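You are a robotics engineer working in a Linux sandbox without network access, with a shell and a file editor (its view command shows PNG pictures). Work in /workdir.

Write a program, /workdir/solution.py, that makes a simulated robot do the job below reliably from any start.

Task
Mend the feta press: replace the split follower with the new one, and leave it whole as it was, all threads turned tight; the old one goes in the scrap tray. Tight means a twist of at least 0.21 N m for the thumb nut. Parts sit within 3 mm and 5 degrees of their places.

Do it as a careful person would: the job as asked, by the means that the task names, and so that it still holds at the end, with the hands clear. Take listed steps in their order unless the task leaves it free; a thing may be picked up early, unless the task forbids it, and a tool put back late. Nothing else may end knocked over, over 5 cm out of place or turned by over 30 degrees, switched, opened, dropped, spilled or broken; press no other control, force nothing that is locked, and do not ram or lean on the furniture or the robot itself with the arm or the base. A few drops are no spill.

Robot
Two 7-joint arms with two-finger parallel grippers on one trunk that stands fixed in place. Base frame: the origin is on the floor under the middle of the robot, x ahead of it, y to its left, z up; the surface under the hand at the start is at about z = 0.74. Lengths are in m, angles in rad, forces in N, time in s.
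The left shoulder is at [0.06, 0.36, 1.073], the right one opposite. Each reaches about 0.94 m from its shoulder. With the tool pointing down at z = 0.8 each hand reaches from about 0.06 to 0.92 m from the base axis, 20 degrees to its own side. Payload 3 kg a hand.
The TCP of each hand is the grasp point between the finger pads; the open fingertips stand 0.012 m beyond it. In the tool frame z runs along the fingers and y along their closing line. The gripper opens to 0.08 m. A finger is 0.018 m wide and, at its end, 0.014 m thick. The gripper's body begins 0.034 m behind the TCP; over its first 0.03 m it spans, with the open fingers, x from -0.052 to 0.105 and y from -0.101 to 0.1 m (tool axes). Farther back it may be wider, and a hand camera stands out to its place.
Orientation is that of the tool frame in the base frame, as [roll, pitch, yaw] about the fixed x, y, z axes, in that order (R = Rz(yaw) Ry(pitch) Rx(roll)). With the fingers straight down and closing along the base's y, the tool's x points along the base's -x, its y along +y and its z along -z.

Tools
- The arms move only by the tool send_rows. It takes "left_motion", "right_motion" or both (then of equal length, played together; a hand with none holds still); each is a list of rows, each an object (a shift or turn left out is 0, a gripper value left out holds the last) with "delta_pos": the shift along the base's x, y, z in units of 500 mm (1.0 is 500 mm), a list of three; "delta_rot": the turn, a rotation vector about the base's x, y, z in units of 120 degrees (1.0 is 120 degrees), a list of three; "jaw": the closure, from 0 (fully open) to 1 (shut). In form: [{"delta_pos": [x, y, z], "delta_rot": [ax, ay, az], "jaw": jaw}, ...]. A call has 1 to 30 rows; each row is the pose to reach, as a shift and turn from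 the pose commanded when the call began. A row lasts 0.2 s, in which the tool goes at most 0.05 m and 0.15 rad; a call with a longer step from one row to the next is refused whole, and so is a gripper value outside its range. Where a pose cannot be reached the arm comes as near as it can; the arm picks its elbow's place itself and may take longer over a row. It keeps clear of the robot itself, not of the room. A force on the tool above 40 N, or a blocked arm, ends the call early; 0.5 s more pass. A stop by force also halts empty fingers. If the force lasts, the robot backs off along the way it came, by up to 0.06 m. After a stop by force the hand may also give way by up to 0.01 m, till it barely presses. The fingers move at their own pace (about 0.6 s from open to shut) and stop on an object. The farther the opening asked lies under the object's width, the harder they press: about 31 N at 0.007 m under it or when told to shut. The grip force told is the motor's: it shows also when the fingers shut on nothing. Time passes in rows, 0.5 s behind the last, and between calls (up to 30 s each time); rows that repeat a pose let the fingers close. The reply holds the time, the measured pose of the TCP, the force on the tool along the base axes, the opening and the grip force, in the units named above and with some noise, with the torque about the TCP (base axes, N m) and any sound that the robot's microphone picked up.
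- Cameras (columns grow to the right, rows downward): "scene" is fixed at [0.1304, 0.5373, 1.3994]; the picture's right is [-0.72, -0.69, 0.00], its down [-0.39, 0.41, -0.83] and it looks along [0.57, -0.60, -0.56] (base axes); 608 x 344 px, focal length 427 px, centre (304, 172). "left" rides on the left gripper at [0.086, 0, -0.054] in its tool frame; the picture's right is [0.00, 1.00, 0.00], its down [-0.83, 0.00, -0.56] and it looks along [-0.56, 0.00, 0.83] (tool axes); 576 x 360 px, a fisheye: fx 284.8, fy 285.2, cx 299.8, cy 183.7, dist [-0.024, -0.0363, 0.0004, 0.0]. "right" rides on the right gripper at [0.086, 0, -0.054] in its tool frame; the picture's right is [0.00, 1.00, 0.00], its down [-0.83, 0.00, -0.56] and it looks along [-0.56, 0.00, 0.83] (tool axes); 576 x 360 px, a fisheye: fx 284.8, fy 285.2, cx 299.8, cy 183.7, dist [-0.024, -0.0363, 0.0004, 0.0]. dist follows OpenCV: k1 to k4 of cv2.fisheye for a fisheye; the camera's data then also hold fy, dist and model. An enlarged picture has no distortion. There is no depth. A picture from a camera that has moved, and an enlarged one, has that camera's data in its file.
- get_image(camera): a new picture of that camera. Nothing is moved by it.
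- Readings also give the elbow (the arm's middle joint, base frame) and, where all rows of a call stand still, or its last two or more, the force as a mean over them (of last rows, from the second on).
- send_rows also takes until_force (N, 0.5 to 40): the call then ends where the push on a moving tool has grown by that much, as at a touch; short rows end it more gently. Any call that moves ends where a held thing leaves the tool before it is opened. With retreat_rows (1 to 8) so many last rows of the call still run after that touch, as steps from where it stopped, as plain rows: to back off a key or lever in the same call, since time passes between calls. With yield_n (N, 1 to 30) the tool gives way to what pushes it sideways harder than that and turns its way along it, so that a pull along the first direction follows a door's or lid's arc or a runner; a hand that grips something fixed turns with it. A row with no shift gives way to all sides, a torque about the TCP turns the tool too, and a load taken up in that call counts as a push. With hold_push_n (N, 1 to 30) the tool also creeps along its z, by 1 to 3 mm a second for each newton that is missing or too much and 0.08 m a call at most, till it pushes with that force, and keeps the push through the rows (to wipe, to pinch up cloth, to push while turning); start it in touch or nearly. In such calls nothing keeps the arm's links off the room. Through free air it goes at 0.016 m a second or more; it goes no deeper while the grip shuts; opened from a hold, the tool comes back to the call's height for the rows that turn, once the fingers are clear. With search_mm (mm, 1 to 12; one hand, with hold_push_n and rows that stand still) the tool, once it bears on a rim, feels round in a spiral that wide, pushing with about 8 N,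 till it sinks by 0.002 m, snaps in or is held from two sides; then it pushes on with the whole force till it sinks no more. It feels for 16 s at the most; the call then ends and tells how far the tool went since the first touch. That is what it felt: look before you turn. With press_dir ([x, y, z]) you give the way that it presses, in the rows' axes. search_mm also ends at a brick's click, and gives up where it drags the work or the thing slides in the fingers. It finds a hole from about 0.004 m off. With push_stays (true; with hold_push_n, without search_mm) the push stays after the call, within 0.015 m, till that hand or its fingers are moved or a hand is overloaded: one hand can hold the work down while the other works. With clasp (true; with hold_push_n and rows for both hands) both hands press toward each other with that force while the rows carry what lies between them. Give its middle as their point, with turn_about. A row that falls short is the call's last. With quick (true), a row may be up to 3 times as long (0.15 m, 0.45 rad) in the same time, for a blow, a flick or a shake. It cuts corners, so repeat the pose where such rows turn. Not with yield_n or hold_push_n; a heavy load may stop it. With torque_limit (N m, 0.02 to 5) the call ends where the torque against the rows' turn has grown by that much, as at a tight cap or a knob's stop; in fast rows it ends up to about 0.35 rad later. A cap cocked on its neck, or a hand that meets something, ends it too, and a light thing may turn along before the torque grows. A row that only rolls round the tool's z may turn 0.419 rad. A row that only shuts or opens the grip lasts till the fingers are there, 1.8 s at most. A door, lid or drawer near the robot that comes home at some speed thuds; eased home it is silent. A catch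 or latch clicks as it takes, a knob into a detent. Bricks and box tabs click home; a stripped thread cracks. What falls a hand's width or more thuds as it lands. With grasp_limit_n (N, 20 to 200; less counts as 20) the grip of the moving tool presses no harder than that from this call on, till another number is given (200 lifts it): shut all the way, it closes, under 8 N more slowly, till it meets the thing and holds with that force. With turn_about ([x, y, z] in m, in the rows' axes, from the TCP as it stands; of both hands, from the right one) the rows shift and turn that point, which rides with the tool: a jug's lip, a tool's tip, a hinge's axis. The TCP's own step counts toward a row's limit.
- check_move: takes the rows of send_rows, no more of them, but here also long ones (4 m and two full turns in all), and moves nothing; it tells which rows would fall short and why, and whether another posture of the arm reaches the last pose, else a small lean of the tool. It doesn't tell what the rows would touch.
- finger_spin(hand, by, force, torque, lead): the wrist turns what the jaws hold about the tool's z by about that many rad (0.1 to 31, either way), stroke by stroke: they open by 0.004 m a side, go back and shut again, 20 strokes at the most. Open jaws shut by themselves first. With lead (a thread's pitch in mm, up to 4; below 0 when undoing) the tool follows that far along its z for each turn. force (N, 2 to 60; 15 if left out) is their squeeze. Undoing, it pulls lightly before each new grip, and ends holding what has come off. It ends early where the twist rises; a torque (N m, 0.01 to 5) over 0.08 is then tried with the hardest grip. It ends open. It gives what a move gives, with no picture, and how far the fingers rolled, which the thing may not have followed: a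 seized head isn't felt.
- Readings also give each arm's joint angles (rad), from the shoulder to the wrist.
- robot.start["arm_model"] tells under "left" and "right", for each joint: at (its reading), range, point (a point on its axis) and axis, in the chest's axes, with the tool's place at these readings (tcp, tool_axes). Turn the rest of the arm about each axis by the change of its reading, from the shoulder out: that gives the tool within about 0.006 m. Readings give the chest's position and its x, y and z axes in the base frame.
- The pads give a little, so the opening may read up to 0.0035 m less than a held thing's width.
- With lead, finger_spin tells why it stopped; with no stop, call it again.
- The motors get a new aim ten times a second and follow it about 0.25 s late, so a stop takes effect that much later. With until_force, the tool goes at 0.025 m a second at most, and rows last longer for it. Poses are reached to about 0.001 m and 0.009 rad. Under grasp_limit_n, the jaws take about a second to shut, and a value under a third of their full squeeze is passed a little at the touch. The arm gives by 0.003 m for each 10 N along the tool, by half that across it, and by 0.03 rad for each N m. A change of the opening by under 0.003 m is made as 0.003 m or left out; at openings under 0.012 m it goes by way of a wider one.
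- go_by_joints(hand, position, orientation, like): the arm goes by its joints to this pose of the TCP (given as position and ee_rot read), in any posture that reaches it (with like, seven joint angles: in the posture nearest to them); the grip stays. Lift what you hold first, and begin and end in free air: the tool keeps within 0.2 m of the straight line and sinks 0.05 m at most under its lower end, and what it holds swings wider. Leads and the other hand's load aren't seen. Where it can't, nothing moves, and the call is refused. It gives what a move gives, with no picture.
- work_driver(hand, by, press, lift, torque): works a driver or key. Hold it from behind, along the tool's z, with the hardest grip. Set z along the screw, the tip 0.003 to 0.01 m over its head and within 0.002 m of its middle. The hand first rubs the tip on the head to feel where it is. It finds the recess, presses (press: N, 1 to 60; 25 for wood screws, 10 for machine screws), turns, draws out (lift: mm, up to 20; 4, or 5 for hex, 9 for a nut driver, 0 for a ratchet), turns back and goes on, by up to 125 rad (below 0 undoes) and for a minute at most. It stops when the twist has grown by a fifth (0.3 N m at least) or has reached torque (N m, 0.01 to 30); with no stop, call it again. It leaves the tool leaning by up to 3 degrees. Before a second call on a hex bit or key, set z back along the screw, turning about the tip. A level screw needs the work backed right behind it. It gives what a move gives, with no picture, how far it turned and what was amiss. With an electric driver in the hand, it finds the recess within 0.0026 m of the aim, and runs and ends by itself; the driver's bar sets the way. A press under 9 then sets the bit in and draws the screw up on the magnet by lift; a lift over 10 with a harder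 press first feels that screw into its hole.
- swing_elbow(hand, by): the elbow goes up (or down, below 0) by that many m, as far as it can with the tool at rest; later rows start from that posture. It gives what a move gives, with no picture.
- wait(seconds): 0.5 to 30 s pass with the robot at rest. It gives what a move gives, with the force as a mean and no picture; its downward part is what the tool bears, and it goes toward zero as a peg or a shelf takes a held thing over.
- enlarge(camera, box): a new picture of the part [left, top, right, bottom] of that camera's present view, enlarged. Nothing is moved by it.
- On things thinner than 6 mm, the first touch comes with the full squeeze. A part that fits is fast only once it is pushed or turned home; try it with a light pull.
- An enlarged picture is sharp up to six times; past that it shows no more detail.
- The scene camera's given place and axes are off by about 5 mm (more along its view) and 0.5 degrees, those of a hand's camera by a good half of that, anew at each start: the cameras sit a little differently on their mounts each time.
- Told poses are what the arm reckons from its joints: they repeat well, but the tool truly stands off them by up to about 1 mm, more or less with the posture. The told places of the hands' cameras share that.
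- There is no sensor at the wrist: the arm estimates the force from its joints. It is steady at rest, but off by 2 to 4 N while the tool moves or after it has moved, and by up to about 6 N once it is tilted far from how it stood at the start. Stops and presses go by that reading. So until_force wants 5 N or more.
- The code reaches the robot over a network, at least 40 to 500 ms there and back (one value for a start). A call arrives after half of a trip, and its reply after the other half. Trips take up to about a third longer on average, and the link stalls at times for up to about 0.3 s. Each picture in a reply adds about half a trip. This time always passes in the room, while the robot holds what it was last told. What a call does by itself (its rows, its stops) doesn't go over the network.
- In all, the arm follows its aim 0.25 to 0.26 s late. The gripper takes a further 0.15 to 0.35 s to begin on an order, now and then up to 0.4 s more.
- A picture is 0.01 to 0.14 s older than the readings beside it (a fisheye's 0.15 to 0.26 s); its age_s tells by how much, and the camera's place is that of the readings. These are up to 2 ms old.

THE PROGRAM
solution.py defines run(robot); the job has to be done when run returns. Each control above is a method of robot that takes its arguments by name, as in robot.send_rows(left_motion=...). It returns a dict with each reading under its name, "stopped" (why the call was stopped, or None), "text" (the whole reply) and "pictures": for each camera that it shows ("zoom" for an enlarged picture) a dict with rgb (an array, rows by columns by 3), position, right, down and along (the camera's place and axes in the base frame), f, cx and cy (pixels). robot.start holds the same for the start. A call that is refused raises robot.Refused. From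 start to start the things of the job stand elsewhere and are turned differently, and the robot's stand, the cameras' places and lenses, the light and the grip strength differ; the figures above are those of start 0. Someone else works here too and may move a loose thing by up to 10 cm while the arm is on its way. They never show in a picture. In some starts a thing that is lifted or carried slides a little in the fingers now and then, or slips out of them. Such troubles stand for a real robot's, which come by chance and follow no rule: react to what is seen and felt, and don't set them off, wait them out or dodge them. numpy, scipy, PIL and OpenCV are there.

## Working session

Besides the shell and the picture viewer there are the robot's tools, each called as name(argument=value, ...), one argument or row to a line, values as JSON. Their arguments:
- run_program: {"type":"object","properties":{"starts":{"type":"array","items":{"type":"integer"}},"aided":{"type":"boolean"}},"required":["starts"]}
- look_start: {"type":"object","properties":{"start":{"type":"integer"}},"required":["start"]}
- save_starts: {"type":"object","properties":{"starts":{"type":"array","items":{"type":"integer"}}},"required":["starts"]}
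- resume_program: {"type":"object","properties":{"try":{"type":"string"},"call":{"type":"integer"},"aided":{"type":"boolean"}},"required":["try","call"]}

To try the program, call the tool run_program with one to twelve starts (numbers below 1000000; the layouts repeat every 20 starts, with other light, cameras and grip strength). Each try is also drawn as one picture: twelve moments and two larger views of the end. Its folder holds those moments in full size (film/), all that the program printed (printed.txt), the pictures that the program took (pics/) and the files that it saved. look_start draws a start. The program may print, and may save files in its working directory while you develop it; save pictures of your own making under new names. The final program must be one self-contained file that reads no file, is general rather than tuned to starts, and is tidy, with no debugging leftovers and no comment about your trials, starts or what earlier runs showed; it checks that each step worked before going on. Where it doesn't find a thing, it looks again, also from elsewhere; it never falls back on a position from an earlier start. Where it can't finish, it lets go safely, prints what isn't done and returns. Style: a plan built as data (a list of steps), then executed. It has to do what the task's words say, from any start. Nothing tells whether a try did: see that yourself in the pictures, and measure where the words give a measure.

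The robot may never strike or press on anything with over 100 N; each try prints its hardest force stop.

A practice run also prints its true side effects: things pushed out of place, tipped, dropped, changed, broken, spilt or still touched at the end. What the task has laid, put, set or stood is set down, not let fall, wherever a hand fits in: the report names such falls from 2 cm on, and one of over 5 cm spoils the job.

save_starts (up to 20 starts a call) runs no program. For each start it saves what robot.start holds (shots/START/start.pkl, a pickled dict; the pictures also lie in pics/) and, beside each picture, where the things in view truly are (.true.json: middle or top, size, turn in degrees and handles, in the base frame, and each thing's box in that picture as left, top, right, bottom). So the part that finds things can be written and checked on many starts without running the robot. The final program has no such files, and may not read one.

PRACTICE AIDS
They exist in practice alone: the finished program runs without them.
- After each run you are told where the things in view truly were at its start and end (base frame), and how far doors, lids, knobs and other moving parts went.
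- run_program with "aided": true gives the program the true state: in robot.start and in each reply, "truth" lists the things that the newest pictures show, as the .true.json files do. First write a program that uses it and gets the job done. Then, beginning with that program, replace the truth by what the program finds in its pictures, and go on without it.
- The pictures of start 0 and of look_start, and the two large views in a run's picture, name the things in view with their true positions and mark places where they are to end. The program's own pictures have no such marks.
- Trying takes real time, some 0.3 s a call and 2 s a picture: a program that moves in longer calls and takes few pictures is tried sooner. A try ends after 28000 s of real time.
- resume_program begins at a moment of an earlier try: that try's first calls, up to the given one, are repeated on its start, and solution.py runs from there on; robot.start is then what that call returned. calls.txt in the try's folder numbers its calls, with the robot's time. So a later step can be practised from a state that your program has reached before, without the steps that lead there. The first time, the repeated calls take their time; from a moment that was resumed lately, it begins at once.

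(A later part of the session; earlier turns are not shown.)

```bash
cd /workdir && cat runs/017_start114/printed.txt; awk '/STEP take_off left spacer/{f=1} f' runs/017_start114/log.txt | head -60 | cut -c1-230
```

```text
DROP left nut [606.0, 96.0, 957.0]
Trouble: the left nut has slipped from the left hand
DROP right spacer [560.0, -77.0, 959.0]
Trouble: the right spacer has slipped from the right hand
DROP left spacer [620.0, 80.0, 934.0]
Trouble: the left spacer has slipped from the left hand
Trouble: the left spacer was not found
Trouble: the left spacer was not found
Trouble: given up
Trouble: given up
Trouble: given up
Trouble: given up
Trouble: given up
Trouble: given up
Not done: take off the left spacer; take off the crossbar; put the split follower in the scrap tray; put the new follower in the hoop; centre the follower and the hoop on the base; put the crossbar back; put the left spacer back; put the right spacer back; screw on the right thumb nut; screw on the left thumb nut; tighten the left thumb nut; tighten the right thumb nut; take the hands away.
 783.9 STEP take_off left spacer
 787.5   #339 r n8  [409.6, -149.7, 1050.0] y-0.00 e [-0.6, -0.8, 0.0] F [0.9, 0.2, -1.6] Tz -0.18 w38.1 j7 -0.17 
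 790.7  UNWIND [420.2, -460.3, 1050.3] [-0.253, -0.518, -0.019, 2.642, -0.005, 1.016, -0.272]
 794.8   #341 l n12 o42 [610.5, 83.5, 954.9] y0.00 e [-0.2, -0.3, -0.1] F [-1.9, 0.7, -1.1] Tz 0.09 w42.3 j7 0.71 
 796.2   #342 l n2  [610.5, 83.2, 935.2] y0.00 e [-0.2, -0.6, 0.2] F [-0.7, -2.1, 0.3] Tz -0.04 w42.3 j7 0.73 
 796.2  GAUGE 091_l_left_spacer OK 0.85/0.53 w0.02 [619.2, 81.5, 874.5] d [8.6, -2.3, -0.5] yaw -8.6 tilt 0.4  TRUE d[0.3, 0.5, -0.5] tilt 0
 798.6   #344 l n2  [610.5, 83.3, 954.8] y0.00 e [-0.2, -0.5, -0.2] F [1.9, -1.2, 0.1] Tz -0.03 w42.3 j7 0.71 
 800.5   #345 l n3 o42 [619.5, 80.5, 955.1] y-0.20 e [0.2, -1.0, 0.1] F [-2.2, 0.0, -0.8] Tz 0.08 w42.3 j7 0.52 
 801.9   #346 l n2  [619.2, 81.6, 934.7] y-0.20 e [-0.1, 0.1, 0.2] F [-2.6, -0.7, -0.5] Tz 0.04 w42.3 j7 0.54 
 801.9  GAUGE 092_l_left_spacer OK 0.82/0.57 w0.01 [619.1, 81.3, 875.0] d [-0.2, -0.2, 0.4] yaw -8.6 tilt 0.3  TRUE d[0.1, 0.3, -0.0] tilt 0
 805.8   #348 l n10  [619.1, 80.8, 890.8] y-0.20 e [-0.1, -0.5, -0.2] F [-1.3, 0.6, 1.3] Tz 0.07 w42.3 j7 0.59 
 805.8  GAUGE 093_l_left_spacer OK 0.80/0.55 w0.03 [619.6, 81.3, 874.6] d [0.5, 0.1, -0.4] yaw -8.6 tilt 0.4  TRUE d[0.6, 0.3, -0.4] tilt 0
 808.1   #350 l n2  [619.1, 80.9, 890.9] y-0.20 e [-0.6, -0.4, 0.3] F [-1.1, 0.3, 1.5] Tz 0.07 w42.3 j7 0.59 
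 809.5   #351 l n2  [619.6, 81.9, 890.2] y-0.20 e [-0.1, 0.6, -0.4] F [-1.3, -0.6, 1.1] Tz 0.21 w42.3 j7 0.58 
 811.0   #352 l n2  [620.1, 80.3, 891.0] y-0.20 e [0.4, -1.0, 0.4] F [-1.1, 0.1, -0.8] Tz 0.04 w42.3 j7 0.58 
 813.1   #353 l n0 o0 [620.1, 80.3, 890.9] y-0.20 e [0.4, -1.0, 0.3] F [-1.0, -0.1, -0.9] Tz 0.05 w21.0 j7 0.58 
 815.8   #354 l n8  [620.1, 80.5, 931.3] y-0.20 e [0.4, -0.8, 0.3] F [-1.9, -0.8, -2.4] Tz 0.09 w21.0 j7 0.54 
 817.0   #355 l n1  [620.1, 80.4, 934.2] y-0.20 e [0.4, -0.9, 0.3] F [-1.6, -2.6, -2.1] Tz 0.09 w21.0 j7 0.54 
 817.0 DROP left spacer [620.1, 80.4, 934.2]
 818.6   #356 l n0 o29 [620.2, 80.5, 934.2] y-0.20 e [0.5, -0.8, 0.3] F [-1.4, -2.5, -2.2] Tz 0.09 w28.8 j7 0.54 
 821.9 TROUBLE Trouble('the left spacer has slipped from the left hand') 
 821.9 STEP recover
 825.6   #360 l n2 o43 [619.9, 80.6, 954.8] y-0.20 e [0.2, -0.7, -0.2] F [-1.4, -2.3, -1.7] Tz -0.03 w42.6 j7 0.52 
 827.3   #361 l n3  [611.3, 83.5, 963.2] y0.00 e [0.6, -0.3, 0.2] F [-1.3, -2.4, -2.1] Tz 0.12 w42.6 j7 0.69 
 827.3  GAUGE 094_l_left_spacer OK 0.83/0.40 w0.01 [619.6, 82.2, 871.5] d [8.9, -1.6, -3.5] yaw -8.6 tilt 2.8  TRUE d[-0.3, 0.7, -0.5] tilt 3
 832.0   #363 l n2 o0 [620.5, 81.8, 955.3] y0.00 e [0.8, -0.9, 0.3] F [0.0, -0.5, -0.9] Tz 0.06 w0.0 j7 0.70 
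 835.6   #364 l n13  [620.0, 82.0, 1014.2] y0.00 e [0.3, -0.7, 0.2] F [0.3, -1.3, -1.3] Tz -0.02 w0.0 j7 0.66 
 838.6   #365 l n10  [620.1, 82.5, 998.0] y0.00 e [0.4, -0.2, -0.0] F [-0.5, -0.8, 1.4] Tz 0.05 w0.0 j7 0.67 
 840.0   #366 l n2  [620.3, 82.5, 996.7] y0.00 e [0.6, -0.2, 0.2] F [-0.3, -1.0, 1.2] Tz -0.03 w0.0 j7 0.67 
 843.5   #367 l n12  [650.1, 82.1, 996.6] y0.00 e [0.4, -0.6, 0.1] F [-1.6, -1.5, 0.3] Tz 0.09 w0.0 j7 0.66 
 845.4   #368 l n4  [650.0, 82.6, 1026.4] y0.00 e [0.3, -0.1, -0.1] F [0.5, -0.9, -4.7] Tz 0.01 w0.0 j7 0.64 
 848.3   #369 l n4 o80 [559.8, 81.5, 1015.1] y0.00 e [0.2, -0.7, 0.1] F [-0.1, -2.8, 1.2] Tz 0.02 w80.1 j7 0.62 
 848.3  GAUGE 096_l_left_spacer FAIL 0.37/0.24 w0.14 [738.3, 66.0, 751.0] d [-1.3, 10.5, 11.0] yaw -96.2 tilt 89.9  TRUE d[118.3, -26.0, -131.0] tilt 3
 848.3  SEEK 095_l_seek_left_spacer False  cpu 3.6
 857.2   #372 l n13 o80 [622.3, 141.7, 1014.7] y-1.60 e [1.0, -0.5, -0.3] F [-0.1, 0.0, 0.5] Tz 0.12 w80.1 j7 -0.98 
 857.2  SEEK 097_l_seek_left_spacer False  cpu 4.4
 867.5   #374 l n19 o80 [583.4, 34.7, 1015.0] y0.90 e [1.1, -0.5, -0.0] F [-1.1, 1.0, 0.0] Tz -0.08 w80.1 j7 1.60 
 867.5  SEEK 098_l_seek_left_spacer False  cpu 3.3
 877.3   #376 l n22 o80 [658.7, 78.4, 1015.6] y-2.16 e [0.5, -0.4, 0.6] F [-0.6, -2.3, 0.0] Tz -0.08 w80.1 j7 -1.37 
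 879.7   #377 l n7  [679.7, 90.5, 1015.1] y-3.00 e [0.7, -0.1, 0.1] F [-2.0, -1.8, -0.8] Tz 0.02 w80.1 j7 -2.18 
 879.7  SEEK 099_l_seek_left_spacer False  cpu 3.4
 889.7   #379 l n23 o80 [559.9, 242.1, 1014.7] y0.00 e [0.3, -0.1, -0.3] F [0.8, -1.7, 0.3] Tz 0.18 w80.1 j7 0.18 
 889.7  GAUGE 101_l_left_spacer OK 0.57/0.12 w0.23 [614.0, 63.3, 780.0] d [3.7, 0.6, 11.0] yaw -134.8 tilt 90.6  TRUE d[1.1, -11.7, -102.1] tilt 3
 889.7  SEEK 100_l_seek_left_spacer False  cpu 4.5
 899.1   #382 l n9 o80 [560.7, -78.3, 1014.9] y0.00 e [1.1, -0.5, -0.1] F [-0.4, -0.6, -0.7] Tz 0.01 w80.1 j7 1.01 
 899.1  GAUGE 103_l_left_spacer FAIL 0.32/0.16 w-0.03 [691.8, -58.6, 760.0] d [-0.2, 10.9, 11.0] yaw 162.5 tilt 90.1  TRUE d[73.4, -150.5, -122.0] tilt 3
 899.1  GAUGE 104_l_left_spacer FAIL 0.34/0.21 w-0.02 [694.1, -78.6, 760.0] d [2.2, -9.0, 11.0] yaw 133.7 tilt 89.6  TRUE d[73.3, -150.6, -121.9] tilt 3
 899.1  SEEK 102_l_seek_left_spacer False  cpu 4.0
 909.2   #386 l n13 o80 [461.5, 141.4, 1015.6] y-1.60 e [0.2, -0.8, 0.6] F [-0.4, -2.2, -1.4] Tz 0.11 w80.1 j7 -0.60 
 909.2  SEEK 105_l_seek_left_spacer False  cpu 3.9
 916.1   #388 l n5 o80 [462.0, 302.0, 1015.2] y-1.60 e [0.7, -0.2, 0.2] F [-2.0, -2.3, -2.2] Tz 0.04 w80.1 j7 -0.81 
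 916.1  GAUGE 107_l_left_spacer OK 0.57/0.32 w-0.03 [483.3, 284.5, 760.0] d [10.2, -0.5, 11.0] yaw 2.5 tilt 90.1  TRUE d[-146.7, 202.2, -122.0] tilt 3
 916.1  SEEK 106_l_seek_left_spacer True [483.3, 284.5, 760.0] cpu 3.6
 923.2   #391 l n3  [474.7, 314.3, 962.8] y-1.60 e [0.6, 0.1, -0.2] F [-0.4, -0.5, -1.4] Tz 0.06 w80.1 j7 -0.81 
 923.2  GAUGE 108_l_left_spacer FAIL 0.40/0.24 w-0.03 [484.0, 292.3, 760.0] d [10.8, 8.1, 11.0] yaw -178.6 tilt 89.2  TRUE d[-146.0, 210.1, -121.8] tilt 3
 927.7   #393 l n10 o80 [461.5, -18.5, 1015.2] y-1.60 e [0.2, -0.7, 0.2] F [-0.2, 0.1, -0.9] Tz 0.01 w80.1 j7 -0.44 
 927.7  SEEK 109_l_seek_left_spacer False  cpu 3.2
 935.6   #395 l n13 o80 [719.8, 81.6, 1014.9] y0.00 e [0.2, -0.6, -0.1] F [-0.5, -1.9, -1.7] Tz 0.14 w80.1 j7 0.67 
 935.6  GAUGE 111_l_left_spacer FAIL 0.42/0.22 w-0.01 [926.0, -38.8, 751.0] d [15.8, -11.8, 11.0] yaw -121.0 tilt 91.2  TRUE d[307.8, -110.9, -131.2] tilt 3
 935.6  GAUGE 112_l_left_spacer FAIL 0.42/0.26 w-0.01 [926.9, 107.9, 751.0] d [17.0, -9.3, 11.0] yaw -108.5 tilt 90.2  TRUE d[306.2, 35.9, -131.0] tilt 3
```

```bash
cd /workdir && for s in 110 112 115 118 120 121; do echo "== $s"; grep -n "TROUBLE\|DROP\|HEARD" runs/017_start$s/log.txt | cut -c1-160; done
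```

```text
== 110
229: 440.1 DROP right nut [584.5, -164.1, 957.5]
230: 440.1    HEARD ['heard: thud']
232: 444.7 TROUBLE Trouble('the right nut has slipped from the right hand') 
258: 509.1    HEARD ['heard: thud']
259: 510.6 TROUBLE Trouble('the right nut has slipped from the right hand') 
289: 586.9 TROUBLE Trouble('the right nut is not yet seen to stand upright') 
315: 646.7 TROUBLE Trouble('the right nut is not yet seen to stand upright') 
351: 720.3 DROP right spacer [604.2, -150.3, 925.9]
353: 725.2 TROUBLE Trouble('the right spacer has slipped from the right hand') 
432: 850.8 TROUBLE Trouble('the fingers did not get round the crossbar') 
457: 883.9 TROUBLE Trouble('the fingers did not get round the crossbar') 
502: 958.4 DROP split follower [595.8, -76.4, 941.7]
503: 958.4    HEARD ['heard: thud']
505: 962.9 TROUBLE Trouble('the split follower has slipped from the left hand') 
580:1082.4 TROUBLE Trouble('the new follower is not seen in the hoop') 
650:1175.1 DROP crossbar [404.6, -71.4, 951.3]
651:1175.1    HEARD ['heard: thud']
653:1179.7 TROUBLE Trouble('the crossbar has slipped from the right hand') 
687:1248.4 TROUBLE Trouble('the crossbar has slipped from the right hand') 
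738:1343.1 TROUBLE Trouble('the crossbar does not sit in its place') 
874:1595.8 TROUBLE Trouble('the right hand was stopped: the hand fell short of its aim') 
891:1626.7    HEARD ['heard: thud']
892:1629.4 TROUBLE Trouble('the left nut has slipped from the right hand') 
== 112
237: 381.2 DROP right spacer [580.0, 71.4, 958.9]
238: 381.2    HEARD ['heard: thud']
240: 384.9 TROUBLE Trouble('the right spacer has slipped from the left hand') 
271: 442.4 TROUBLE Trouble('the left hand was stopped: the hand fell short of its aim') 
283: 465.3 TROUBLE Trouble('the right spacer is not yet seen to stand upright') 
383: 622.0 DROP split follower [604.7, 162.4, 942.9]
384: 622.0    HEARD ['heard: thud']
386: 626.0 TROUBLE Trouble('the split follower has slipped from the left hand') 
== 115
231: 397.9 DROP right nut [547.6, -202.4, 957.0]
232: 397.9    HEARD ['heard: thud']
234: 402.3 TROUBLE Trouble('the right nut has slipped from the right hand') 
265: 460.8 TROUBLE Trouble('the right nut is not yet seen to stand upright') 
335: 572.7 DROP left spacer [577.5, -44.2, 958.7]
337: 577.0 TROUBLE Trouble('the left spacer has slipped from the right hand') 
369: 658.9 TROUBLE Trouble('the left hand was stopped: the hand fell short of its aim') 
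450: 861.3 TROUBLE Trouble('the left spacer is not yet seen to stand upright') 
495: 935.8 DROP crossbar [544.2, -117.5, 961.0]
496: 935.8    HEARD ['heard: thud']
498: 940.0 TROUBLE Trouble('the crossbar has slipped from the right hand') 
== 118
139: 232.2 DROP left nut [651.3, 113.1, 956.9]
140: 232.2    HEARD ['heard: thud']
142: 236.8 TROUBLE Trouble('the left nut has slipped from the left hand') 
282: 544.4    HEARD ['heard: thud']
283: 547.9 TROUBLE Trouble('the right nut has slipped from the right hand') 
376: 768.4 DROP left spacer [620.4, 119.8, 958.9]
377: 768.4    HEARD ['heard: thud']
379: 772.3 TROUBLE Trouble('the left spacer has slipped from the left hand') 
423: 844.6 DROP crossbar [629.4, 30.2, 959.9]
425: 849.0 TROUBLE Trouble('the crossbar has slipped from the left hand') 
497: 955.4 DROP new follower [701.1, -215.7, 1021.0]
498: 955.4    HEARD ['heard: thud']
500: 959.3 TROUBLE Trouble('the new follower has slipped from the right hand') 
619:1150.1 DROP right spacer [521.6, -79.2, 959.1]
620:1150.1    HEARD ['heard: thud']
622:1154.0 TROUBLE Trouble('the right spacer has slipped from the right hand') 
642:1187.6 TROUBLE Trouble('the right spacer has slipped from the right hand') 
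== 120
126: 242.7 DROP left nut [648.8, 34.8, 940.7]
128: 247.2 TROUBLE Trouble('the left nut has slipped from the left hand') 
234: 446.2 DROP right nut [615.6, -121.6, 957.4]
236: 450.9 TROUBLE Trouble('the right nut has slipped from the right hand') 
271: 580.2    HEARD ['heard: thud']
272: 583.1 TROUBLE Trouble('the right nut has slipped from the right hand') 
299: 645.9 TROUBLE Trouble('the right nut is not yet seen to stand upright') 
327: 710.9 TROUBLE Trouble('the right nut is not yet seen to stand upright') 
390: 827.0 DROP left spacer [627.6, 44.5, 958.5]
391: 827.0    HEARD ['heard: thud']
393: 831.5 TROUBLE Trouble('the left spacer has slipped from the left hand') 
413: 881.5 TROUBLE Trouble('the left hand was stopped: the hand fell short of its aim') 
435: 939.4 TROUBLE Trouble('the left hand was stopped: the hand fell short of its aim') 
466:1000.5 TROUBLE Trouble('the left spacer is not yet seen to stand upright') 
== 121
240: 356.5 DROP right spacer [510.5, 35.2, 959.3]
241: 356.5    HEARD ['heard: thud']
243: 359.9 TROUBLE Trouble('the right spacer has slipped from the left hand') 
306: 444.7 DROP crossbar [549.0, 134.9, 938.4]
308: 448.3 TROUBLE Trouble('the crossbar has slipped from the left hand') 
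347: 497.3 DROP split follower [548.8, 134.8, 972.0]
348: 497.3    HEARD ['heard: thud']
350: 500.7 TROUBLE Trouble('the split follower has slipped from the left hand') 
```

```bash
cd /workdir && sed -n 405,480p runs/017_start110/log.txt | cut -c1-215
```

```text
 811.5   #398 l n4  [415.8, 89.3, 799.2] y0.00 e [-0.6, 0.2, -0.3] F [-0.4, 0.2, 0.1] Tz -0.05 w38.4 j7 0.71 
 811.5  GAUGE 104_l_left_spacer OK 0.96/0.86 w0.02 [416.2, 88.3, 739.3] d [0.2, -0.5, -1.1] yaw -8.4 tilt 0.2  TRUE d[-0.7, -0.7, -0.7] tilt 0
 811.5 STEP take_off crossbar
 814.3   #400 l n5  [415.4, 88.7, 954.8] y0.00 e [-1.0, -0.4, -0.2] F [-0.1, -0.5, 0.2] Tz 0.05 w38.4 j7 0.49 
 817.4   #401 l n11  [419.5, 459.7, 1049.5] y0.00 e [-0.5, -0.3, -0.5] F [0.2, -1.3, -0.4] Tz 0.14 w38.4 j7 -0.21 
 821.5   #402 r n13 o52 [597.7, -74.0, 955.1] y1.62 e [-0.4, 0.3, 0.1] F [1.1, -1.4, -0.6] Tz -0.15 w52.4 j7 -0.56 
 823.0   #403 r n3  [597.9, -74.5, 914.8] y1.62 e [-0.2, -0.2, -0.2] F [2.1, 0.5, -0.1] Tz -0.01 w52.4 j7 -0.53 
 823.0  GAUGE 105_r_crossbar OK 0.83/0.57 w0.25 [594.6, -74.0, 859.9] d [-3.4, 0.4, 0.9] yaw 6.0 tilt 3.7  TRUE d[-0.3, 0.5, -0.1] tilt 5
 826.6   #405 r n9  [594.7, -74.7, 877.2] y1.68 e [-0.1, 0.3, 0.3] F [1.8, 1.1, -0.6] Tz -0.14 w52.4 j7 -0.55 
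 826.6  GAUGE 106_r_crossbar OK 0.69/0.28 w0.19 [594.0, -63.8, 862.1] d [-0.6, 10.2, 2.2] yaw 7.6 tilt 0.4  TRUE d[-1.0, 11.3, 2.1] tilt 5
 828.9   #407 r n3  [594.5, -75.3, 916.8] y1.68 e [-0.3, -0.3, -0.1] F [0.8, 0.8, -1.5] Tz -0.03 w52.4 j7 -0.58 
 830.5   #408 r n2 o52 [593.9, -63.9, 918.1] y1.70 e [-0.1, -0.2, 0.0] F [2.4, -0.9, -1.8] Tz -0.05 w52.4 j7 -0.59 
 830.5  GAUGE 107_r_crossbar OK 0.82/0.50 w0.26 [594.6, -73.3, 860.4] d [0.5, -9.5, -1.7] yaw 6.1 tilt 3.6  TRUE d[-0.4, 1.2, 0.4] tilt 5
 833.1   #410 r n2 o52 [594.5, -74.7, 916.2] y1.68 e [-0.2, -0.3, -0.1] F [1.6, 0.2, -0.7] Tz 0.02 w52.4 j7 -0.58 
 833.1  GAUGE 108_r_crossbar OK 0.84/0.59 w0.26 [594.6, -73.6, 860.3] d [0.1, -0.3, -0.1] yaw 6.0 tilt 3.7  TRUE d[-0.3, 0.8, 0.2] tilt 5
 836.7   #412 r n9  [594.6, -74.9, 877.2] y1.68 e [-0.1, -0.2, -0.0] F [2.0, 0.4, 1.0] Tz -0.05 w52.4 j7 -0.56 
 836.7  GAUGE 109_r_crossbar OK 0.68/0.16 w0.19 [594.2, -64.1, 862.2] d [-0.4, 9.5, 1.9] yaw 7.6 tilt 0.6  TRUE d[-0.8, 11.0, 2.2] tilt 5
 839.1   #414 r n3  [594.4, -74.7, 917.2] y1.68 e [-0.3, 0.0, -0.0] F [0.3, -0.3, -2.4] Tz -0.11 w52.4 j7 -0.58 
 840.7   #415 r n2 o52 [593.8, -63.8, 918.0] y1.70 e [-0.3, 0.1, -0.2] F [1.5, 0.5, -0.1] Tz -0.18 w52.4 j7 -0.59 
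 840.7  GAUGE 110_r_crossbar OK 0.82/0.48 w0.26 [594.7, -73.3, 860.2] d [0.5, -9.2, -2.0] yaw 6.0 tilt 3.7  TRUE d[-0.3, 1.2, 0.1] tilt 5
 843.1   #417 r n2 o52 [595.0, -74.3, 916.1] y1.68 e [0.2, 0.1, -0.0] F [2.0, 0.3, -0.6] Tz -0.15 w52.4 j7 -0.58 
 843.1  GAUGE 111_r_crossbar OK 0.84/0.58 w0.26 [594.6, -73.9, 860.2] d [-0.1, -0.5, 0.1] yaw 6.1 tilt 3.7  TRUE d[-0.4, 0.6, 0.2] tilt 5
 846.7   #419 r n9  [594.6, -75.1, 877.3] y1.68 e [-0.1, -0.1, 0.1] F [1.7, 0.0, -0.8] Tz -0.06 w52.4 j7 -0.56 
 846.7  GAUGE 112_r_crossbar OK 0.67/0.17 w0.19 [594.1, -64.3, 862.1] d [-0.5, 9.6, 1.9] yaw 7.6 tilt 0.6  TRUE d[-0.9, 10.8, 2.1] tilt 5
 849.0   #421 r n3  [594.6, -74.8, 917.4] y1.68 e [-0.1, 0.2, 0.2] F [2.3, 0.8, -2.5] Tz -0.07 w52.4 j7 -0.58 
 850.8   #422 r n2 o52 [593.9, -64.0, 918.3] y1.70 e [-0.1, 0.1, 0.2] F [2.3, 0.2, -1.4] Tz -0.12 w52.4 j7 -0.59 
 850.8  GAUGE 113_r_crossbar OK 0.81/0.47 w0.26 [594.5, -73.4, 860.3] d [0.4, -9.1, -1.8] yaw 6.1 tilt 3.5  TRUE d[-0.4, 1.1, 0.2] tilt 5
 850.8 TROUBLE Trouble('the fingers did not get round the crossbar') 
 850.8 STEP recover
 854.6   #425 r n2 o52 [593.9, -64.0, 954.7] y1.70 e [-0.1, 0.1, -0.3] F [2.1, 0.6, -1.4] Tz -0.17 w52.4 j7 -0.62 
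 854.6 STEP take_off crossbar
 856.4   #426 r n3 o52 [594.6, -74.6, 916.4] y1.68 e [-0.0, -0.2, 0.2] F [1.9, 0.0, -1.6] Tz -0.07 w52.4 j7 -0.58 
 856.4  GAUGE 114_r_crossbar OK 0.83/0.58 w0.26 [594.4, -73.8, 860.4] d [-0.1, -0.4, 0.2] yaw 6.1 tilt 3.7  TRUE d[-0.5, 0.7, 0.4] tilt 5
 859.9   #428 r n9  [594.3, -75.1, 877.9] y1.68 e [-0.3, -0.2, 0.5] F [2.3, 0.1, -0.9] Tz -0.03 w52.4 j7 -0.56 
 859.9  GAUGE 115_r_crossbar OK 0.75/0.20 w0.20 [594.1, -66.9, 859.3] d [-0.4, 6.8, -1.1] yaw 5.6 tilt 2.7  TRUE d[-0.9, 7.7, -0.7] tilt 5
 862.2   #430 r n3  [594.5, -75.4, 917.0] y1.68 e [-0.1, -0.5, -0.4] F [1.2, 1.0, -0.4] Tz -0.01 w52.4 j7 -0.58 
 863.9   #431 r n2 o52 [594.5, -67.5, 915.0] y1.67 e [0.3, 0.2, -0.3] F [2.1, -1.7, -0.6] Tz -0.08 w52.4 j7 -0.57 
 863.9  GAUGE 116_r_crossbar OK 0.84/0.56 w0.26 [594.7, -73.6, 860.2] d [0.6, -6.7, 0.9] yaw 6.1 tilt 3.8  TRUE d[-0.2, 0.9, 0.2] tilt 5
 866.2   #433 r n2 o52 [595.3, -74.7, 916.3] y1.68 e [0.4, 0.0, 0.1] F [2.8, 2.0, -0.7] Tz -0.06 w52.4 j7 -0.58 
 866.2  GAUGE 117_r_crossbar OK 0.84/0.59 w0.26 [594.8, -73.9, 860.2] d [0.1, -0.3, -0.0] yaw 6.1 tilt 3.7  TRUE d[-0.2, 0.6, 0.2] tilt 5
 869.8   #435 r n9  [594.9, -75.1, 877.3] y1.68 e [0.0, -0.1, 0.2] F [1.8, 0.2, -0.5] Tz 0.01 w52.4 j7 -0.55 
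 869.8  GAUGE 118_r_crossbar OK 0.69/0.22 w0.19 [594.0, -64.1, 862.2] d [-0.8, 9.8, 2.0] yaw 7.5 tilt 0.3  TRUE d[-1.0, 10.9, 2.2] tilt 5
 872.2   #437 r n3  [594.7, -75.4, 917.6] y1.68 e [-0.2, -0.4, 0.5] F [2.2, 1.3, -2.8] Tz -0.05 w52.4 j7 -0.58 
 873.8   #438 r n2 o52 [593.7, -63.5, 917.9] y1.70 e [-0.3, 0.5, -0.3] F [1.3, -0.4, 1.1] Tz -0.21 w52.4 j7 -0.59 
 873.8  GAUGE 119_r_crossbar OK 0.81/0.48 w0.27 [594.8, -73.6, 860.2] d [0.8, -9.5, -2.0] yaw 6.1 tilt 3.6  TRUE d[-0.1, 0.9, 0.2] tilt 5
 876.3   #440 r n2 o52 [595.2, -74.7, 915.9] y1.68 e [0.3, -0.1, -0.2] F [1.3, 0.4, -1.5] Tz -0.16 w52.4 j7 -0.58 
 876.3  GAUGE 120_r_crossbar OK 0.84/0.59 w0.26 [594.8, -74.0, 860.2] d [-0.0, -0.4, -0.0] yaw 6.1 tilt 3.7  TRUE d[-0.1, 0.5, 0.2] tilt 5
 879.9   #442 r n9  [594.6, -75.5, 877.6] y1.68 e [-0.4, -0.4, 0.5] F [1.1, 0.6, -0.1] Tz -0.08 w52.4 j7 -0.56 
 879.9  GAUGE 121_r_crossbar OK 0.69/0.34 w0.19 [594.3, -64.4, 862.2] d [-0.5, 9.5, 2.0] yaw 7.6 tilt 0.5  TRUE d[-0.8, 10.6, 2.2] tilt 5
 882.2   #444 r n3  [594.5, -75.5, 917.5] y1.68 e [-0.5, -0.4, 0.4] F [0.9, 0.1, -1.8] Tz -0.09 w52.4 j7 -0.58 
 883.9   #445 r n2 o52 [593.7, -64.6, 918.5] y1.70 e [-0.5, -0.3, 0.3] F [2.3, -0.2, -0.2] Tz -0.1 w52.4 j7 -0.59 
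 883.9  GAUGE 122_r_crossbar OK 0.82/0.53 w0.26 [594.6, -73.5, 860.4] d [0.4, -9.1, -1.8] yaw 6.0 tilt 3.7  TRUE d[-0.3, 1.0, 0.3] tilt 5
 883.9 TROUBLE Trouble('the fingers did not get round the crossbar') 
 883.9 STEP recover
 887.6   #448 r n2 o52 [594.1, -64.0, 955.1] y1.70 e [-0.1, 0.3, 0.1] F [2.0, 0.0, -1.6] Tz -0.13 w52.4 j7 -0.61 
 887.6 STEP take_off crossbar
 889.4   #449 r n3 o52 [594.2, -74.2, 916.6] y1.68 e [-0.5, 0.4, 0.3] F [2.7, 0.5, -1.0] Tz -0.09 w52.4 j7 -0.58 
 889.4  GAUGE 123_r_crossbar OK 0.84/0.59 w0.26 [594.6, -73.8, 860.4] d [-0.0, -0.3, 0.1] yaw 6.1 tilt 3.6  TRUE d[-0.3, 0.7, 0.4] tilt 5
 893.1   #451 r n9  [594.6, -75.2, 878.0] y1.68 e [-0.1, -0.3, 0.6] F [1.2, 0.7, 0.6] Tz 0.03 w52.4 j7 -0.56 
 893.1  GAUGE 124_r_crossbar OK 0.68/0.35 w0.19 [594.2, -64.1, 862.3] d [-0.4, 9.8, 1.9] yaw 7.5 tilt 0.5  TRUE d[-0.8, 11.0, 2.3] tilt 5
 895.5   #453 r n3  [594.5, -75.2, 917.2] y1.68 e [-0.2, -0.3, -0.2] F [1.7, 0.2, -1.2] Tz -0.01 w52.4 j7 -0.58 
 897.1   #454 r n2 o52 [593.8, -63.7, 918.3] y1.70 e [-0.4, 0.2, 0.0] F [2.7, -0.6, -1.6] Tz 0.0 w52.4 j7 -0.59 
 897.1  GAUGE 125_r_crossbar OK 0.80/0.47 w0.27 [594.5, -73.3, 860.2] d [0.3, -9.2, -2.1] yaw 6.0 tilt 3.5  TRUE d[-0.4, 1.2, 0.2] tilt 5
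 899.6   #456 r n2 o52 [594.3, -74.6, 916.6] y1.68 e [-0.4, -0.3, 0.4] F [1.9, 1.5, -1.2] Tz 0.0 w52.4 j7 -0.58 
 899.6  GAUGE 126_r_crossbar OK 0.83/0.56 w0.26 [594.6, -73.6, 860.4] d [0.0, -0.4, 0.2] yaw 6.0 tilt 3.5  TRUE d[-0.4, 0.9, 0.4] tilt 5
 903.1   #458 r n9  [594.6, -74.5, 877.2] y1.68 e [-0.1, 0.2, -0.2] F [1.9, 0.5, -0.6] Tz -0.07 w52.4 j7 -0.56 
 903.1  GAUGE 127_r_crossbar OK 0.86/0.71 w0.22 [594.6, -73.9, 859.5] d [0.0, -0.3, -0.9] yaw 6.1 tilt 4.4  TRUE d[-0.3, 0.5, -0.5] tilt 5
 905.2   #460 r n2  [594.5, -74.6, 876.0] y1.68 e [-0.3, 0.6, -0.5] F [1.1, 0.9, 0.5] Tz -0.06 w52.4 j7 -0.55 
 906.6   #461 r n2  [595.2, -75.6, 876.7] y1.68 e [0.4, -0.4, 0.2] F [1.5, 0.5, -0.7] Tz -0.05 w52.4 j7 -0.56 
 908.8   #462 r n0 o0 [595.3, -75.7, 876.7] y1.68 e [0.5, -0.5, 0.2] F [0.6, 0.5, 0.8] Tz -0.05 w31.2 j7 -0.56 
 911.9   #463 r n11  [594.8, -75.3, 932.7] y1.68 e [-0.0, -0.1, 0.7] F [0.8, -0.7, -2.7] Tz -0.08 w31.2 j7 -0.59 
 913.5   #464 r n3  [594.9, -75.7, 947.0] y1.68 e [0.1, -0.5, 0.0] F [1.5, 1.2, -2.3] Tz -0.08 w31.2 j7 -0.60 
 913.5  GAUGE 128_r_crossbar OK 0.90/0.67 w0.21 [594.1, -74.0, 929.8] d [-0.5, -0.2, -0.0] yaw 5.8 tilt 4.6 grip [-1.7, 0.5, 17.2] TRUE d[-0.8, 0.3, -0.2] tilt 5
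 915.7   #466 r n2  [594.3, -75.9, 960.6] y1.68 e [-0.5, -0.7, 0.6] F [1.7, 1.6, -2.3] Tz -0.1 w31.2 j7 -0.61 
 917.8   #467 r n6  [408.6, -71.9, 960.3] y1.56 e [-0.2, -0.5, 0.3] F [1.8, 0.7, -1.7] Tz -0.15 w31.6 j7 -0.21 
 920.0   #468 r n6  [408.3, -71.7, 788.2] y1.56 e [-0.5, -0.3, 0.9] F [1.9, 0.3, -1.3] Tz -0.05 w31.2 j7 -0.01 
```

```bash
cd /workdir && sed -n 560,612p runs/017_start110/log.txt | cut -c1-215; echo ...; sed -n 712,765p runs/017_start110/log.txt | cut -c1-215
```

```text
1056.7   #544 r n4  [595.4, -74.5, 910.5] y-0.70 e [0.1, 0.5, 0.2] F [2.1, 0.6, -2.4] Tz -0.07 w29.2 j7 1.66 
1058.1   #545 r n2  [595.4, -74.5, 910.5] y-0.70 e [0.1, 0.5, 0.2] F [2.1, 0.6, -2.5] Tz -0.07 w29.2 j7 1.66 
1059.5   #546 r n2  [595.4, -74.6, 910.1] y-0.70 e [0.1, 0.4, -0.2] F [1.9, 1.1, -1.7] Tz -0.13 w29.2 j7 1.66 
1063.0   #547 r n13  [595.3, -75.2, 898.9] y-0.70 e [0.0, -0.2, -0.4] F [1.7, -0.6, -1.0] Tz -0.06 w29.2 j7 1.67 
1068.0   #548 r n20  [595.5, -75.3, 846.7] y-0.70 e [0.0, 0.0, 0.0] F [0.9, -0.1, 0.3] Tz -0.15 w29.2 j7 1.71 STOP stopped in row 20 (right hand): the force on the tool changed by as much as was asked; the commanded
1069.5   #549 r n0 o46 [595.6, -75.3, 846.8] y-0.70 e [0.1, 0.0, 0.1] F [0.7, 0.1, 0.2] Tz -0.15 w46.4 j7 1.71 
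1071.3   #550 r n4  [594.8, -75.2, 898.8] y-0.70 e [-0.7, 0.1, 0.1] F [1.9, -1.1, -1.7] Tz -0.11 w46.4 j7 1.67 
1071.3  GAUGE 150_r_new_follower OK 0.82/0.58 w0.24 [594.3, -75.4, 768.4] d [-0.1, 0.6, 0.0] yaw -12.6 tilt 0.0  TRUE d[-0.7, -0.4, -0.6] tilt 0
1071.3 STEP centre new follower
1073.7   #552 r n3  [595.2, -75.7, 954.7] y-0.70 e [-0.3, -0.4, -0.3] F [1.2, 0.9, -2.2] Tz -0.11 w46.4 j7 1.62 
1076.0   #553 r n7  [628.0, -72.8, 986.8] y0.05 e [-0.0, -0.1, -0.2] F [0.9, 1.1, -1.2] Tz -0.15 w46.4 j7 0.88 
1076.0  GAUGE 151_r_left_stud OK 0.79/0.61 w0.02 [588.0, -0.7, 907.0] d [-6.1, -1.3, 0.0] yaw 3.0 tilt 0.0  
1078.1   #555 r n2  [622.4, -74.5, 986.5] y0.05 e [0.5, -0.4, -0.5] F [2.2, 1.3, -0.9] Tz -0.09 w46.4 j7 0.88 
1078.1  GAUGE 152_r_left_stud OK 0.81/0.65 w0.02 [588.2, -0.6, 907.0] d [0.2, 0.1, 0.0] yaw 3.0 tilt 0.0  
1080.2   #557 r n2  [622.4, -74.3, 986.5] y0.05 e [0.5, -0.2, -0.5] F [2.2, 1.2, -0.9] Tz -0.09 w46.4 j7 0.88 
1080.2  GAUGE 153_r_right_stud OK 0.73/0.55 w0.04 [602.3, -150.1, 907.0] d [6.4, 0.5, 0.0] yaw 3.0 tilt 0.0  
1082.4   #559 r n2  [627.7, -73.6, 986.5] y0.05 e [-0.7, 0.0, -0.5] F [-0.3, -0.4, -0.3] Tz -0.03 w46.4 j7 0.88 
1082.4  GAUGE 154_r_right_stud OK 0.70/0.49 w0.04 [601.9, -149.9, 907.0] d [-0.4, 0.2, 0.0] yaw 3.0 tilt 0.0  
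1082.4  BASE [595.1, -75.3, 749.0] yaw 5.3 TRUE d[0.1, -1.3, -79.0] tilt 0
1082.4  GAUGE 155_r_hoop FAIL 0.49/0.33 w0.24 [590.9, -76.6, 769.0] d [-4.1, -1.3, 0.0] yaw 5.3 tilt 0.0  TRUE d[-4.1, -1.6, 0.0] tilt 0
1082.4 TROUBLE Trouble('the new follower is not seen in the hoop') 
1082.4 STEP recover
1086.9   #563 r n2 o46 [627.8, -73.7, 986.5] y0.05 e [-0.6, -0.1, -0.5] F [-0.3, -0.3, -0.4] Tz -0.04 w46.4 j7 0.88 
1088.4   #564 r n3  [595.2, -75.3, 962.9] y0.00 e [0.1, -0.0, -0.1] F [1.1, -0.8, -1.7] Tz -0.08 w46.4 j7 0.98 
1088.4  GAUGE 156_r_new_follower OK 0.72/0.53 w0.23 [594.0, -75.6, 769.0] d [-1.1, -0.3, 0.0] yaw 5.3 tilt 0.0  TRUE d[-1.0, -0.6, 0.0] tilt 0
1088.4 STEP centre new follower
1090.5   #566 r n2  [624.7, -73.1, 987.2] y0.09 e [-0.2, -0.6, 0.2] F [1.1, 0.8, -0.7] Tz -0.09 w46.4 j7 0.85 
1090.5  GAUGE 157_r_left_stud OK 0.80/0.61 w0.02 [588.2, -0.4, 907.0] d [0.0, 0.1, 0.0] yaw 5.3 tilt 0.0  
1092.7   #568 r n2  [624.7, -73.1, 987.2] y0.09 e [-0.2, -0.6, 0.2] F [1.3, 0.8, -0.7] Tz -0.09 w46.4 j7 0.85 
1092.7  GAUGE 158_r_right_stud OK 0.73/0.56 w0.04 [602.3, -150.0, 907.0] d [0.4, -0.1, 0.0] yaw 5.3 tilt 0.0  
1092.7  BASE [595.3, -75.2, 749.0] yaw 5.4 TRUE d[0.3, -1.2, -79.0] tilt 0
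1092.7  GAUGE 159_r_hoop OK 0.98/0.90 w0.24 [594.5, -75.9, 769.0] d [-0.8, -0.7, 0.0] yaw 5.4 tilt 0.0  TRUE d[-0.5, -0.9, 0.0] tilt 0
1092.7  GAUGE 160_r_new_follower OK 0.68/0.56 w0.23 [593.8, -75.6, 769.0] d [-0.6, 0.3, 0.0] yaw 5.4 tilt 0.0  TRUE d[-1.2, -0.6, 0.0] tilt 0
1092.7  NUDGE [-1.4, -0.4, 0.0] [-0.8, -0.7, 0.0]
1097.7   #572 r n7 o50 [593.5, -75.4, 955.0] y-0.70 e [-0.3, 0.2, -0.0] F [3.2, 0.3, -0.7] Tz -0.08 w50.4 j7 1.63 
1099.2   #573 r n3  [593.6, -75.8, 899.2] y-0.70 e [-0.2, -0.2, 0.2] F [2.1, 0.8, -0.4] Tz -0.1 w50.4 j7 1.67 
1099.2  GAUGE 161_r_new_follower OK 0.74/0.40 w0.24 [594.0, -75.1, 769.0] d [0.2, 0.5, 0.0] yaw 5.4 tilt 0.0  TRUE d[-1.0, -0.1, 0.0] tilt 0
1103.3   #575 r n12  [594.2, -75.6, 847.2] y-0.70 e [0.2, -0.5, 0.2] F [1.2, 0.9, 0.2] Tz -0.11 w50.4 j7 1.72 
1103.3  GAUGE 162_r_new_follower OK 0.70/0.35 w0.24 [593.8, -75.1, 769.0] d [-0.2, 0.1, 0.0] yaw 5.4 tilt 0.0  TRUE d[-1.2, -0.1, 0.0] tilt 0
1105.4   #577 r n2  [594.2, -75.6, 847.1] y-0.70 e [0.4, -0.5, 0.1] F [1.2, 0.8, 0.1] Tz -0.1 w50.4 j7 1.72 
1106.7   #578 r n2  [593.5, -75.3, 847.3] y-0.70 e [-0.3, -0.2, 0.3] F [2.5, 0.7, 0.4] Tz -0.14 w50.4 j7 1.72 
1108.8   #579 r n0 o0 [593.6, -75.1, 847.3] y-0.70 e [-0.2, -0.0, 0.3] F [2.2, 0.9, -0.2] Tz -0.15 w29.2 j7 1.72 
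1110.1   #580 r n2  [594.8, -74.6, 847.3] y-0.70 e [-0.3, -0.0, 0.0] F [1.1, 0.1, -1.1] Tz -0.13 w29.2 j7 1.71 
1111.4   #581 r n2  [595.3, -73.7, 847.4] y-0.70 e [-0.7, 0.2, 0.1] F [1.5, -0.5, -0.4] Tz -0.15 w29.2 j7 1.71 
1112.8   #582 r n2  [596.1, -74.2, 847.4] y-0.70 e [0.1, -0.3, 0.1] F [1.4, 0.4, -0.9] Tz -0.15 w29.2 j7 1.71 
1114.1   #583 r n2  [596.1, -74.2, 847.4] y-0.70 e [1.0, 0.4, 0.1] F [1.5, 0.4, -0.8] Tz -0.15 w29.2 j7 1.71 
1115.5   #584 r n2  [594.9, -74.5, 847.2] y-0.70 e [-0.2, 0.1, -0.1] F [2.1, 0.6, -0.7] Tz -0.08 w29.2 j7 1.71 
1117.0   #585 r n0 o50 [594.9, -74.4, 847.3] y-0.70 e [-0.2, 0.2, 0.0] F [2.3, 0.5, -1.0] Tz -0.05 w50.4 j7 1.71 
1118.8   #586 r n4  [594.8, -74.4, 886.5] y-0.70 e [-0.3, 0.2, -0.8] F [2.2, -0.1, -2.7] Tz -0.1 w50.4 j7 1.68 
1120.3   #587 r n3  [594.3, -74.6, 955.0] y-0.70 e [-0.8, -0.0, -0.0] F [1.5, -0.6, -1.2] Tz -0.18 w50.4 j7 1.61 
1122.7   #588 r n7  [624.3, -73.0, 986.4] y0.09 e [-0.8, -0.6, -0.6] F [0.8, -0.4, -2.6] Tz -0.13 w50.4 j7 0.85 
1122.7  GAUGE 163_r_left_stud OK 0.78/0.57 w0.02 [587.9, -0.8, 907.0] d [-0.3, -0.2, 0.0] yaw 5.4 tilt 0.0  
1124.9   #590 r n2  [624.3, -73.0, 986.4] y0.09 e [-0.8, -0.6, -0.6] F [0.6, -0.4, -2.5] Tz -0.13 w50.4 j7 0.85 
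...
1302.9 STEP put_on crossbar
1306.1   #684 r n2 o52 [407.0, -72.4, 795.2] y1.55 e [-0.2, -0.3, -0.2] F [1.1, 0.7, -1.5] Tz -0.16 w52.4 j7 -0.01 
1306.1  GAUGE 195_r_crossbar OK 0.94/0.80 w0.23 [407.3, -72.2, 739.3] d [0.2, 0.0, -0.1] yaw -1.0 tilt 0.5  TRUE d[-0.7, -0.2, -0.7] tilt 0
1309.7   #686 r n9  [407.0, -72.1, 756.3] y1.55 e [-0.3, 0.0, -0.0] F [0.7, 0.4, 0.3] Tz -0.22 w52.4 j7 0.04 
1309.7  GAUGE 196_r_crossbar OK 0.85/0.72 w0.18 [407.6, -72.1, 739.3] d [0.3, 0.2, 0.0] yaw -1.1 tilt 0.4  TRUE d[-0.3, -0.0, -0.7] tilt 0
1311.9   #688 r n2  [407.5, -72.4, 756.2] y1.55 e [-0.2, -0.4, -0.1] F [0.8, -0.2, -0.2] Tz -0.21 w52.4 j7 0.04 
1313.9   #689 r n0 o0 [407.5, -72.4, 756.1] y1.55 e [-0.2, -0.4, -0.2] F [0.8, -0.3, -0.1] Tz -0.22 w31.2 j7 0.04 
1315.5   #690 r n3  [407.7, -72.4, 771.1] y1.55 e [0.0, -0.4, -0.2] F [1.5, 1.1, -2.7] Tz -0.19 w31.2 j7 0.02 
1315.5  GAUGE 197_r_crossbar OK 0.84/0.74 w0.17 [407.5, -72.2, 753.9] d [-0.2, -0.1, -0.4] yaw -1.1 tilt 0.4 grip [-0.2, 0.2, 17.2] TRUE d[-0.5, -0.1, -1.1] tilt 0
1318.4   #692 r n6  [407.4, -72.3, 960.0] y1.55 e [-0.3, -0.3, -0.0] F [1.8, 0.4, -1.5] Tz -0.07 w31.2 j7 -0.21 
1320.6   #693 r n6  [540.1, 25.0, 959.4] y1.67 e [-0.2, -0.1, -0.6] F [1.7, 0.0, -2.1] Tz -0.09 w31.2 j7 -0.43 
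1320.6  GAUGE 198_r_left_stud OK 0.82/0.68 w0.03 [587.9, -0.2, 907.0] d [-0.1, 0.3, 0.0] yaw 5.4 tilt 0.0  
1323.3   #695 r n5  [554.4, -124.4, 960.1] y1.67 e [0.0, -0.1, 0.1] F [1.7, 0.5, -1.6] Tz -0.18 w31.2 j7 -0.61 
1323.3  GAUGE 199_r_right_stud OK 0.81/0.65 w0.03 [602.0, -149.4, 907.0] d [-0.1, 0.4, 0.0] yaw 5.4 tilt 0.0  
1323.3  BASE [594.9, -74.8, 749.0] yaw 5.4 TRUE d[-0.1, 0.2, -79.0] tilt 0
1323.3  GAUGE 200_r_crossbar OK 0.89/0.75 w0.19 [553.4, -124.3, 943.1] d [-0.8, -0.0, 0.2] yaw 5.4 tilt 0.3 grip [-0.3, 1.0, 17.0] TRUE d[-0.6, -0.2, -0.9] tilt 0
1326.4   #698 r n3  [595.5, -75.1, 960.2] y1.66 e [-0.4, -0.1, 0.2] F [1.3, 0.3, -1.5] Tz -0.19 w31.2 j7 -0.61 
1327.7   #699 r n2  [595.5, -75.1, 927.2] y1.66 e [-0.4, -0.1, -0.0] F [2.1, 0.3, -2.3] Tz -0.08 w31.2 j7 -0.59 
1329.0   #700 r n2  [595.5, -75.1, 927.2] y1.66 e [-0.4, -0.1, -0.0] F [2.2, 0.3, -2.3] Tz -0.07 w31.2 j7 -0.59 
1330.4   #701 r n2  [596.3, -75.7, 927.0] y1.66 e [0.4, -0.7, -0.2] F [2.5, 0.4, -1.0] Tz -0.08 w31.2 j7 -0.59 
1333.9   #702 r n13  [596.2, -75.0, 915.9] y1.66 e [0.3, -0.0, -0.3] F [2.6, 0.9, -0.9] Tz -0.04 w31.2 j7 -0.59 
1338.0   #703 r n16  [596.3, -74.7, 878.6] y1.67 e [0.0, 0.0, 0.0] F [1.7, 1.2, -1.0] Tz -0.11 w31.2 j7 -0.56 STOP stopped in row 16 (right hand): the force on the tool changed by as much as was asked; the commanded
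1339.5   #704 r n3  [596.3, -74.6, 876.5] y1.66 e [0.4, 0.4, 3.3] F [1.5, 0.9, 4.5] Tz -0.14 w31.2 j7 -0.56 
1341.4   #705 r n0 o48 [596.3, -74.5, 876.5] y1.66 e [0.0, 0.1, 0.0] F [2.9, 0.7, -0.2] Tz -0.13 w48.4 j7 -0.55 
1343.1   #706 r n3  [595.8, -75.4, 912.6] y1.66 e [-0.5, -0.8, -2.9] F [1.8, 1.3, -0.5] Tz -0.09 w48.4 j7 -0.58 
1343.1  GAUGE 201_r_crossbar OK 0.72/0.32 w0.23 [596.6, -80.8, 860.6] d [1.2, -6.2, 1.0] yaw 5.4 tilt 3.4  TRUE d[0.6, -6.4, 0.6] tilt 4
1343.1 TROUBLE Trouble('the crossbar does not sit in its place') 
1343.1 STEP recover
1347.1   #709 r n3 o48 [595.7, -75.4, 954.8] y1.66 e [-0.1, 0.0, -0.2] F [1.3, 0.2, -1.2] Tz -0.13 w48.4 j7 -0.61 
1350.7   #710 r n13  [595.3, -74.2, 963.2] y0.00 e [0.4, 0.6, 0.2] F [1.6, 0.4, -1.2] Tz -0.26 w48.4 j7 0.92 
1350.7  GAUGE 202_r_crossbar OK 0.79/0.65 w0.26 [596.4, -77.2, 858.9] d [1.5, -2.4, -0.1] yaw 6.1 tilt 3.0  TRUE d[0.3, -2.8, -1.1] tilt 4
1350.7 STEP put_on crossbar
1350.7 STEP put_on left spacer
1355.7   #712 r n8 o42 [416.6, 88.7, 955.2] y-0.00 e [0.3, 0.4, 0.2] F [1.6, 0.5, -0.5] Tz -0.2 w42.4 j7 1.41 
1357.6   #713 r n5  [416.4, 88.4, 799.1] y-0.00 e [0.1, 0.1, -0.2] F [1.9, 1.2, -0.7] Tz -0.31 w42.4 j7 1.68 
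1357.6  GAUGE 203_r_left_spacer OK 0.95/0.86 w0.04 [416.1, 87.9, 739.6] d [-0.1, -0.5, 0.2] yaw -8.4 tilt 0.3  TRUE d[-0.8, -1.1, -0.4] tilt 0
1361.4   #715 r n10  [416.3, 88.5, 756.0] y-0.00 e [0.1, 0.6, 0.4] F [1.6, 0.0, 0.1] Tz -0.25 w42.4 j7 1.69 
1361.4  GAUGE 204_r_left_spacer OK 0.89/0.78 w0.04 [416.5, 87.9, 739.5] d [0.3, 0.0, -0.0] yaw -8.4 tilt 0.2  TRUE d[-0.6, -1.1, -0.5] tilt 0
1363.5   #717 r n2  [416.3, 88.5, 756.0] y-0.00 e [-0.1, 0.6, 0.5] F [1.6, 0.1, 0.1] Tz -0.25 w42.4 j7 1.69 
1364.8   #718 r n2  [417.2, 87.9, 755.1] y-0.00 e [0.8, -0.0, -0.4] F [1.6, 1.1, 0.3] Tz -0.25 w42.4 j7 1.69 
1366.2   #719 r n2  [416.3, 88.4, 756.0] y-0.00 e [-0.1, 0.5, 0.5] F [2.7, 0.5, -0.9] Tz -0.24 w42.4 j7 1.69 
1368.4   #720 r n0 o0 [416.2, 87.7, 756.1] y-0.00 e [-0.2, -0.2, 0.6] F [1.5, 1.2, -1.4] Tz -0.22 w21.2 j7 1.69 
1370.0   #721 r n3  [416.6, 87.6, 770.4] y-0.00 e [0.2, -0.3, -0.1] F [1.7, 0.6, -1.2] Tz -0.32 w21.2 j7 1.68 
1370.0  GAUGE 205_r_left_spacer OK 0.84/0.60 w0.04 [416.1, 87.0, 753.8] d [-0.8, -0.6, 0.0] yaw -8.4 tilt 0.2 grip [0.4, -0.6, 16.6] TRUE d[-0.9, -1.0, -1.2] tilt 0
1373.0   #723 r n6  [416.1, 88.0, 959.2] y-0.00 e [-0.3, 0.1, 0.2] F [0.9, 0.6, -1.8] Tz -0.19 w21.2 j7 1.65 
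1375.2   #724 r n6  [587.6, -0.4, 959.1] y-0.00 e [-0.3, -0.3, 0.1] F [2.0, 0.2, -0.8] Tz -0.14 w21.2 j7 1.27 
1376.6   #725 r n2  [587.5, -0.3, 945.0] y-0.00 e [-0.4, -0.2, -0.0] F [0.5, -0.5, -0.3] Tz -0.14 w21.2 j7 1.27 
1376.6  GAUGE 206_r_left_stud OK 0.77/0.62 w0.04 [588.0, -0.4, 907.0] d [0.2, -0.3, 0.0] yaw 5.4 tilt 0.0  
1376.6  GAUGE 207_r_left_spacer OK 0.82/0.59 w0.05 [587.1, -0.7, 929.0] d [0.1, 0.2, 0.6] yaw -8.4 tilt 0.2 grip [0.3, -0.4, 16.0] TRUE d[-0.9, -0.7, -0.0] tilt 0
1379.5   #728 r n2  [587.9, -0.1, 926.1] y-0.00 e [-0.5, -0.1, 0.1] F [1.9, 1.4, -0.5] Tz -0.09 w21.2 j7 1.28 
1380.8   #729 r n2  [588.5, -0.6, 926.1] y-0.00 e [0.1, -0.6, 0.1] F [2.2, 1.5, -1.4] Tz -0.1 w21.2 j7 1.27 
1382.1   #730 r n2  [589.0, 0.2, 926.1] y-0.00 e [0.6, 0.2, 0.1] F [1.3, -0.2, -0.4] Tz -0.1 w21.2 j7 1.27 
1385.7   #731 r n13  [588.0, 0.6, 915.1] y-0.00 e [-0.4, 0.6, 0.1] F [1.5, 0.7, -0.6] Tz -0.13 w21.2 j7 1.28 
1388.7   #732 r n10  [588.4, 0.0, 891.0] y-0.00 e [0.0, 0.0, -0.0] F [2.3, 0.0, 0.0] Tz -0.11 w21.2 j7 1.28 
```

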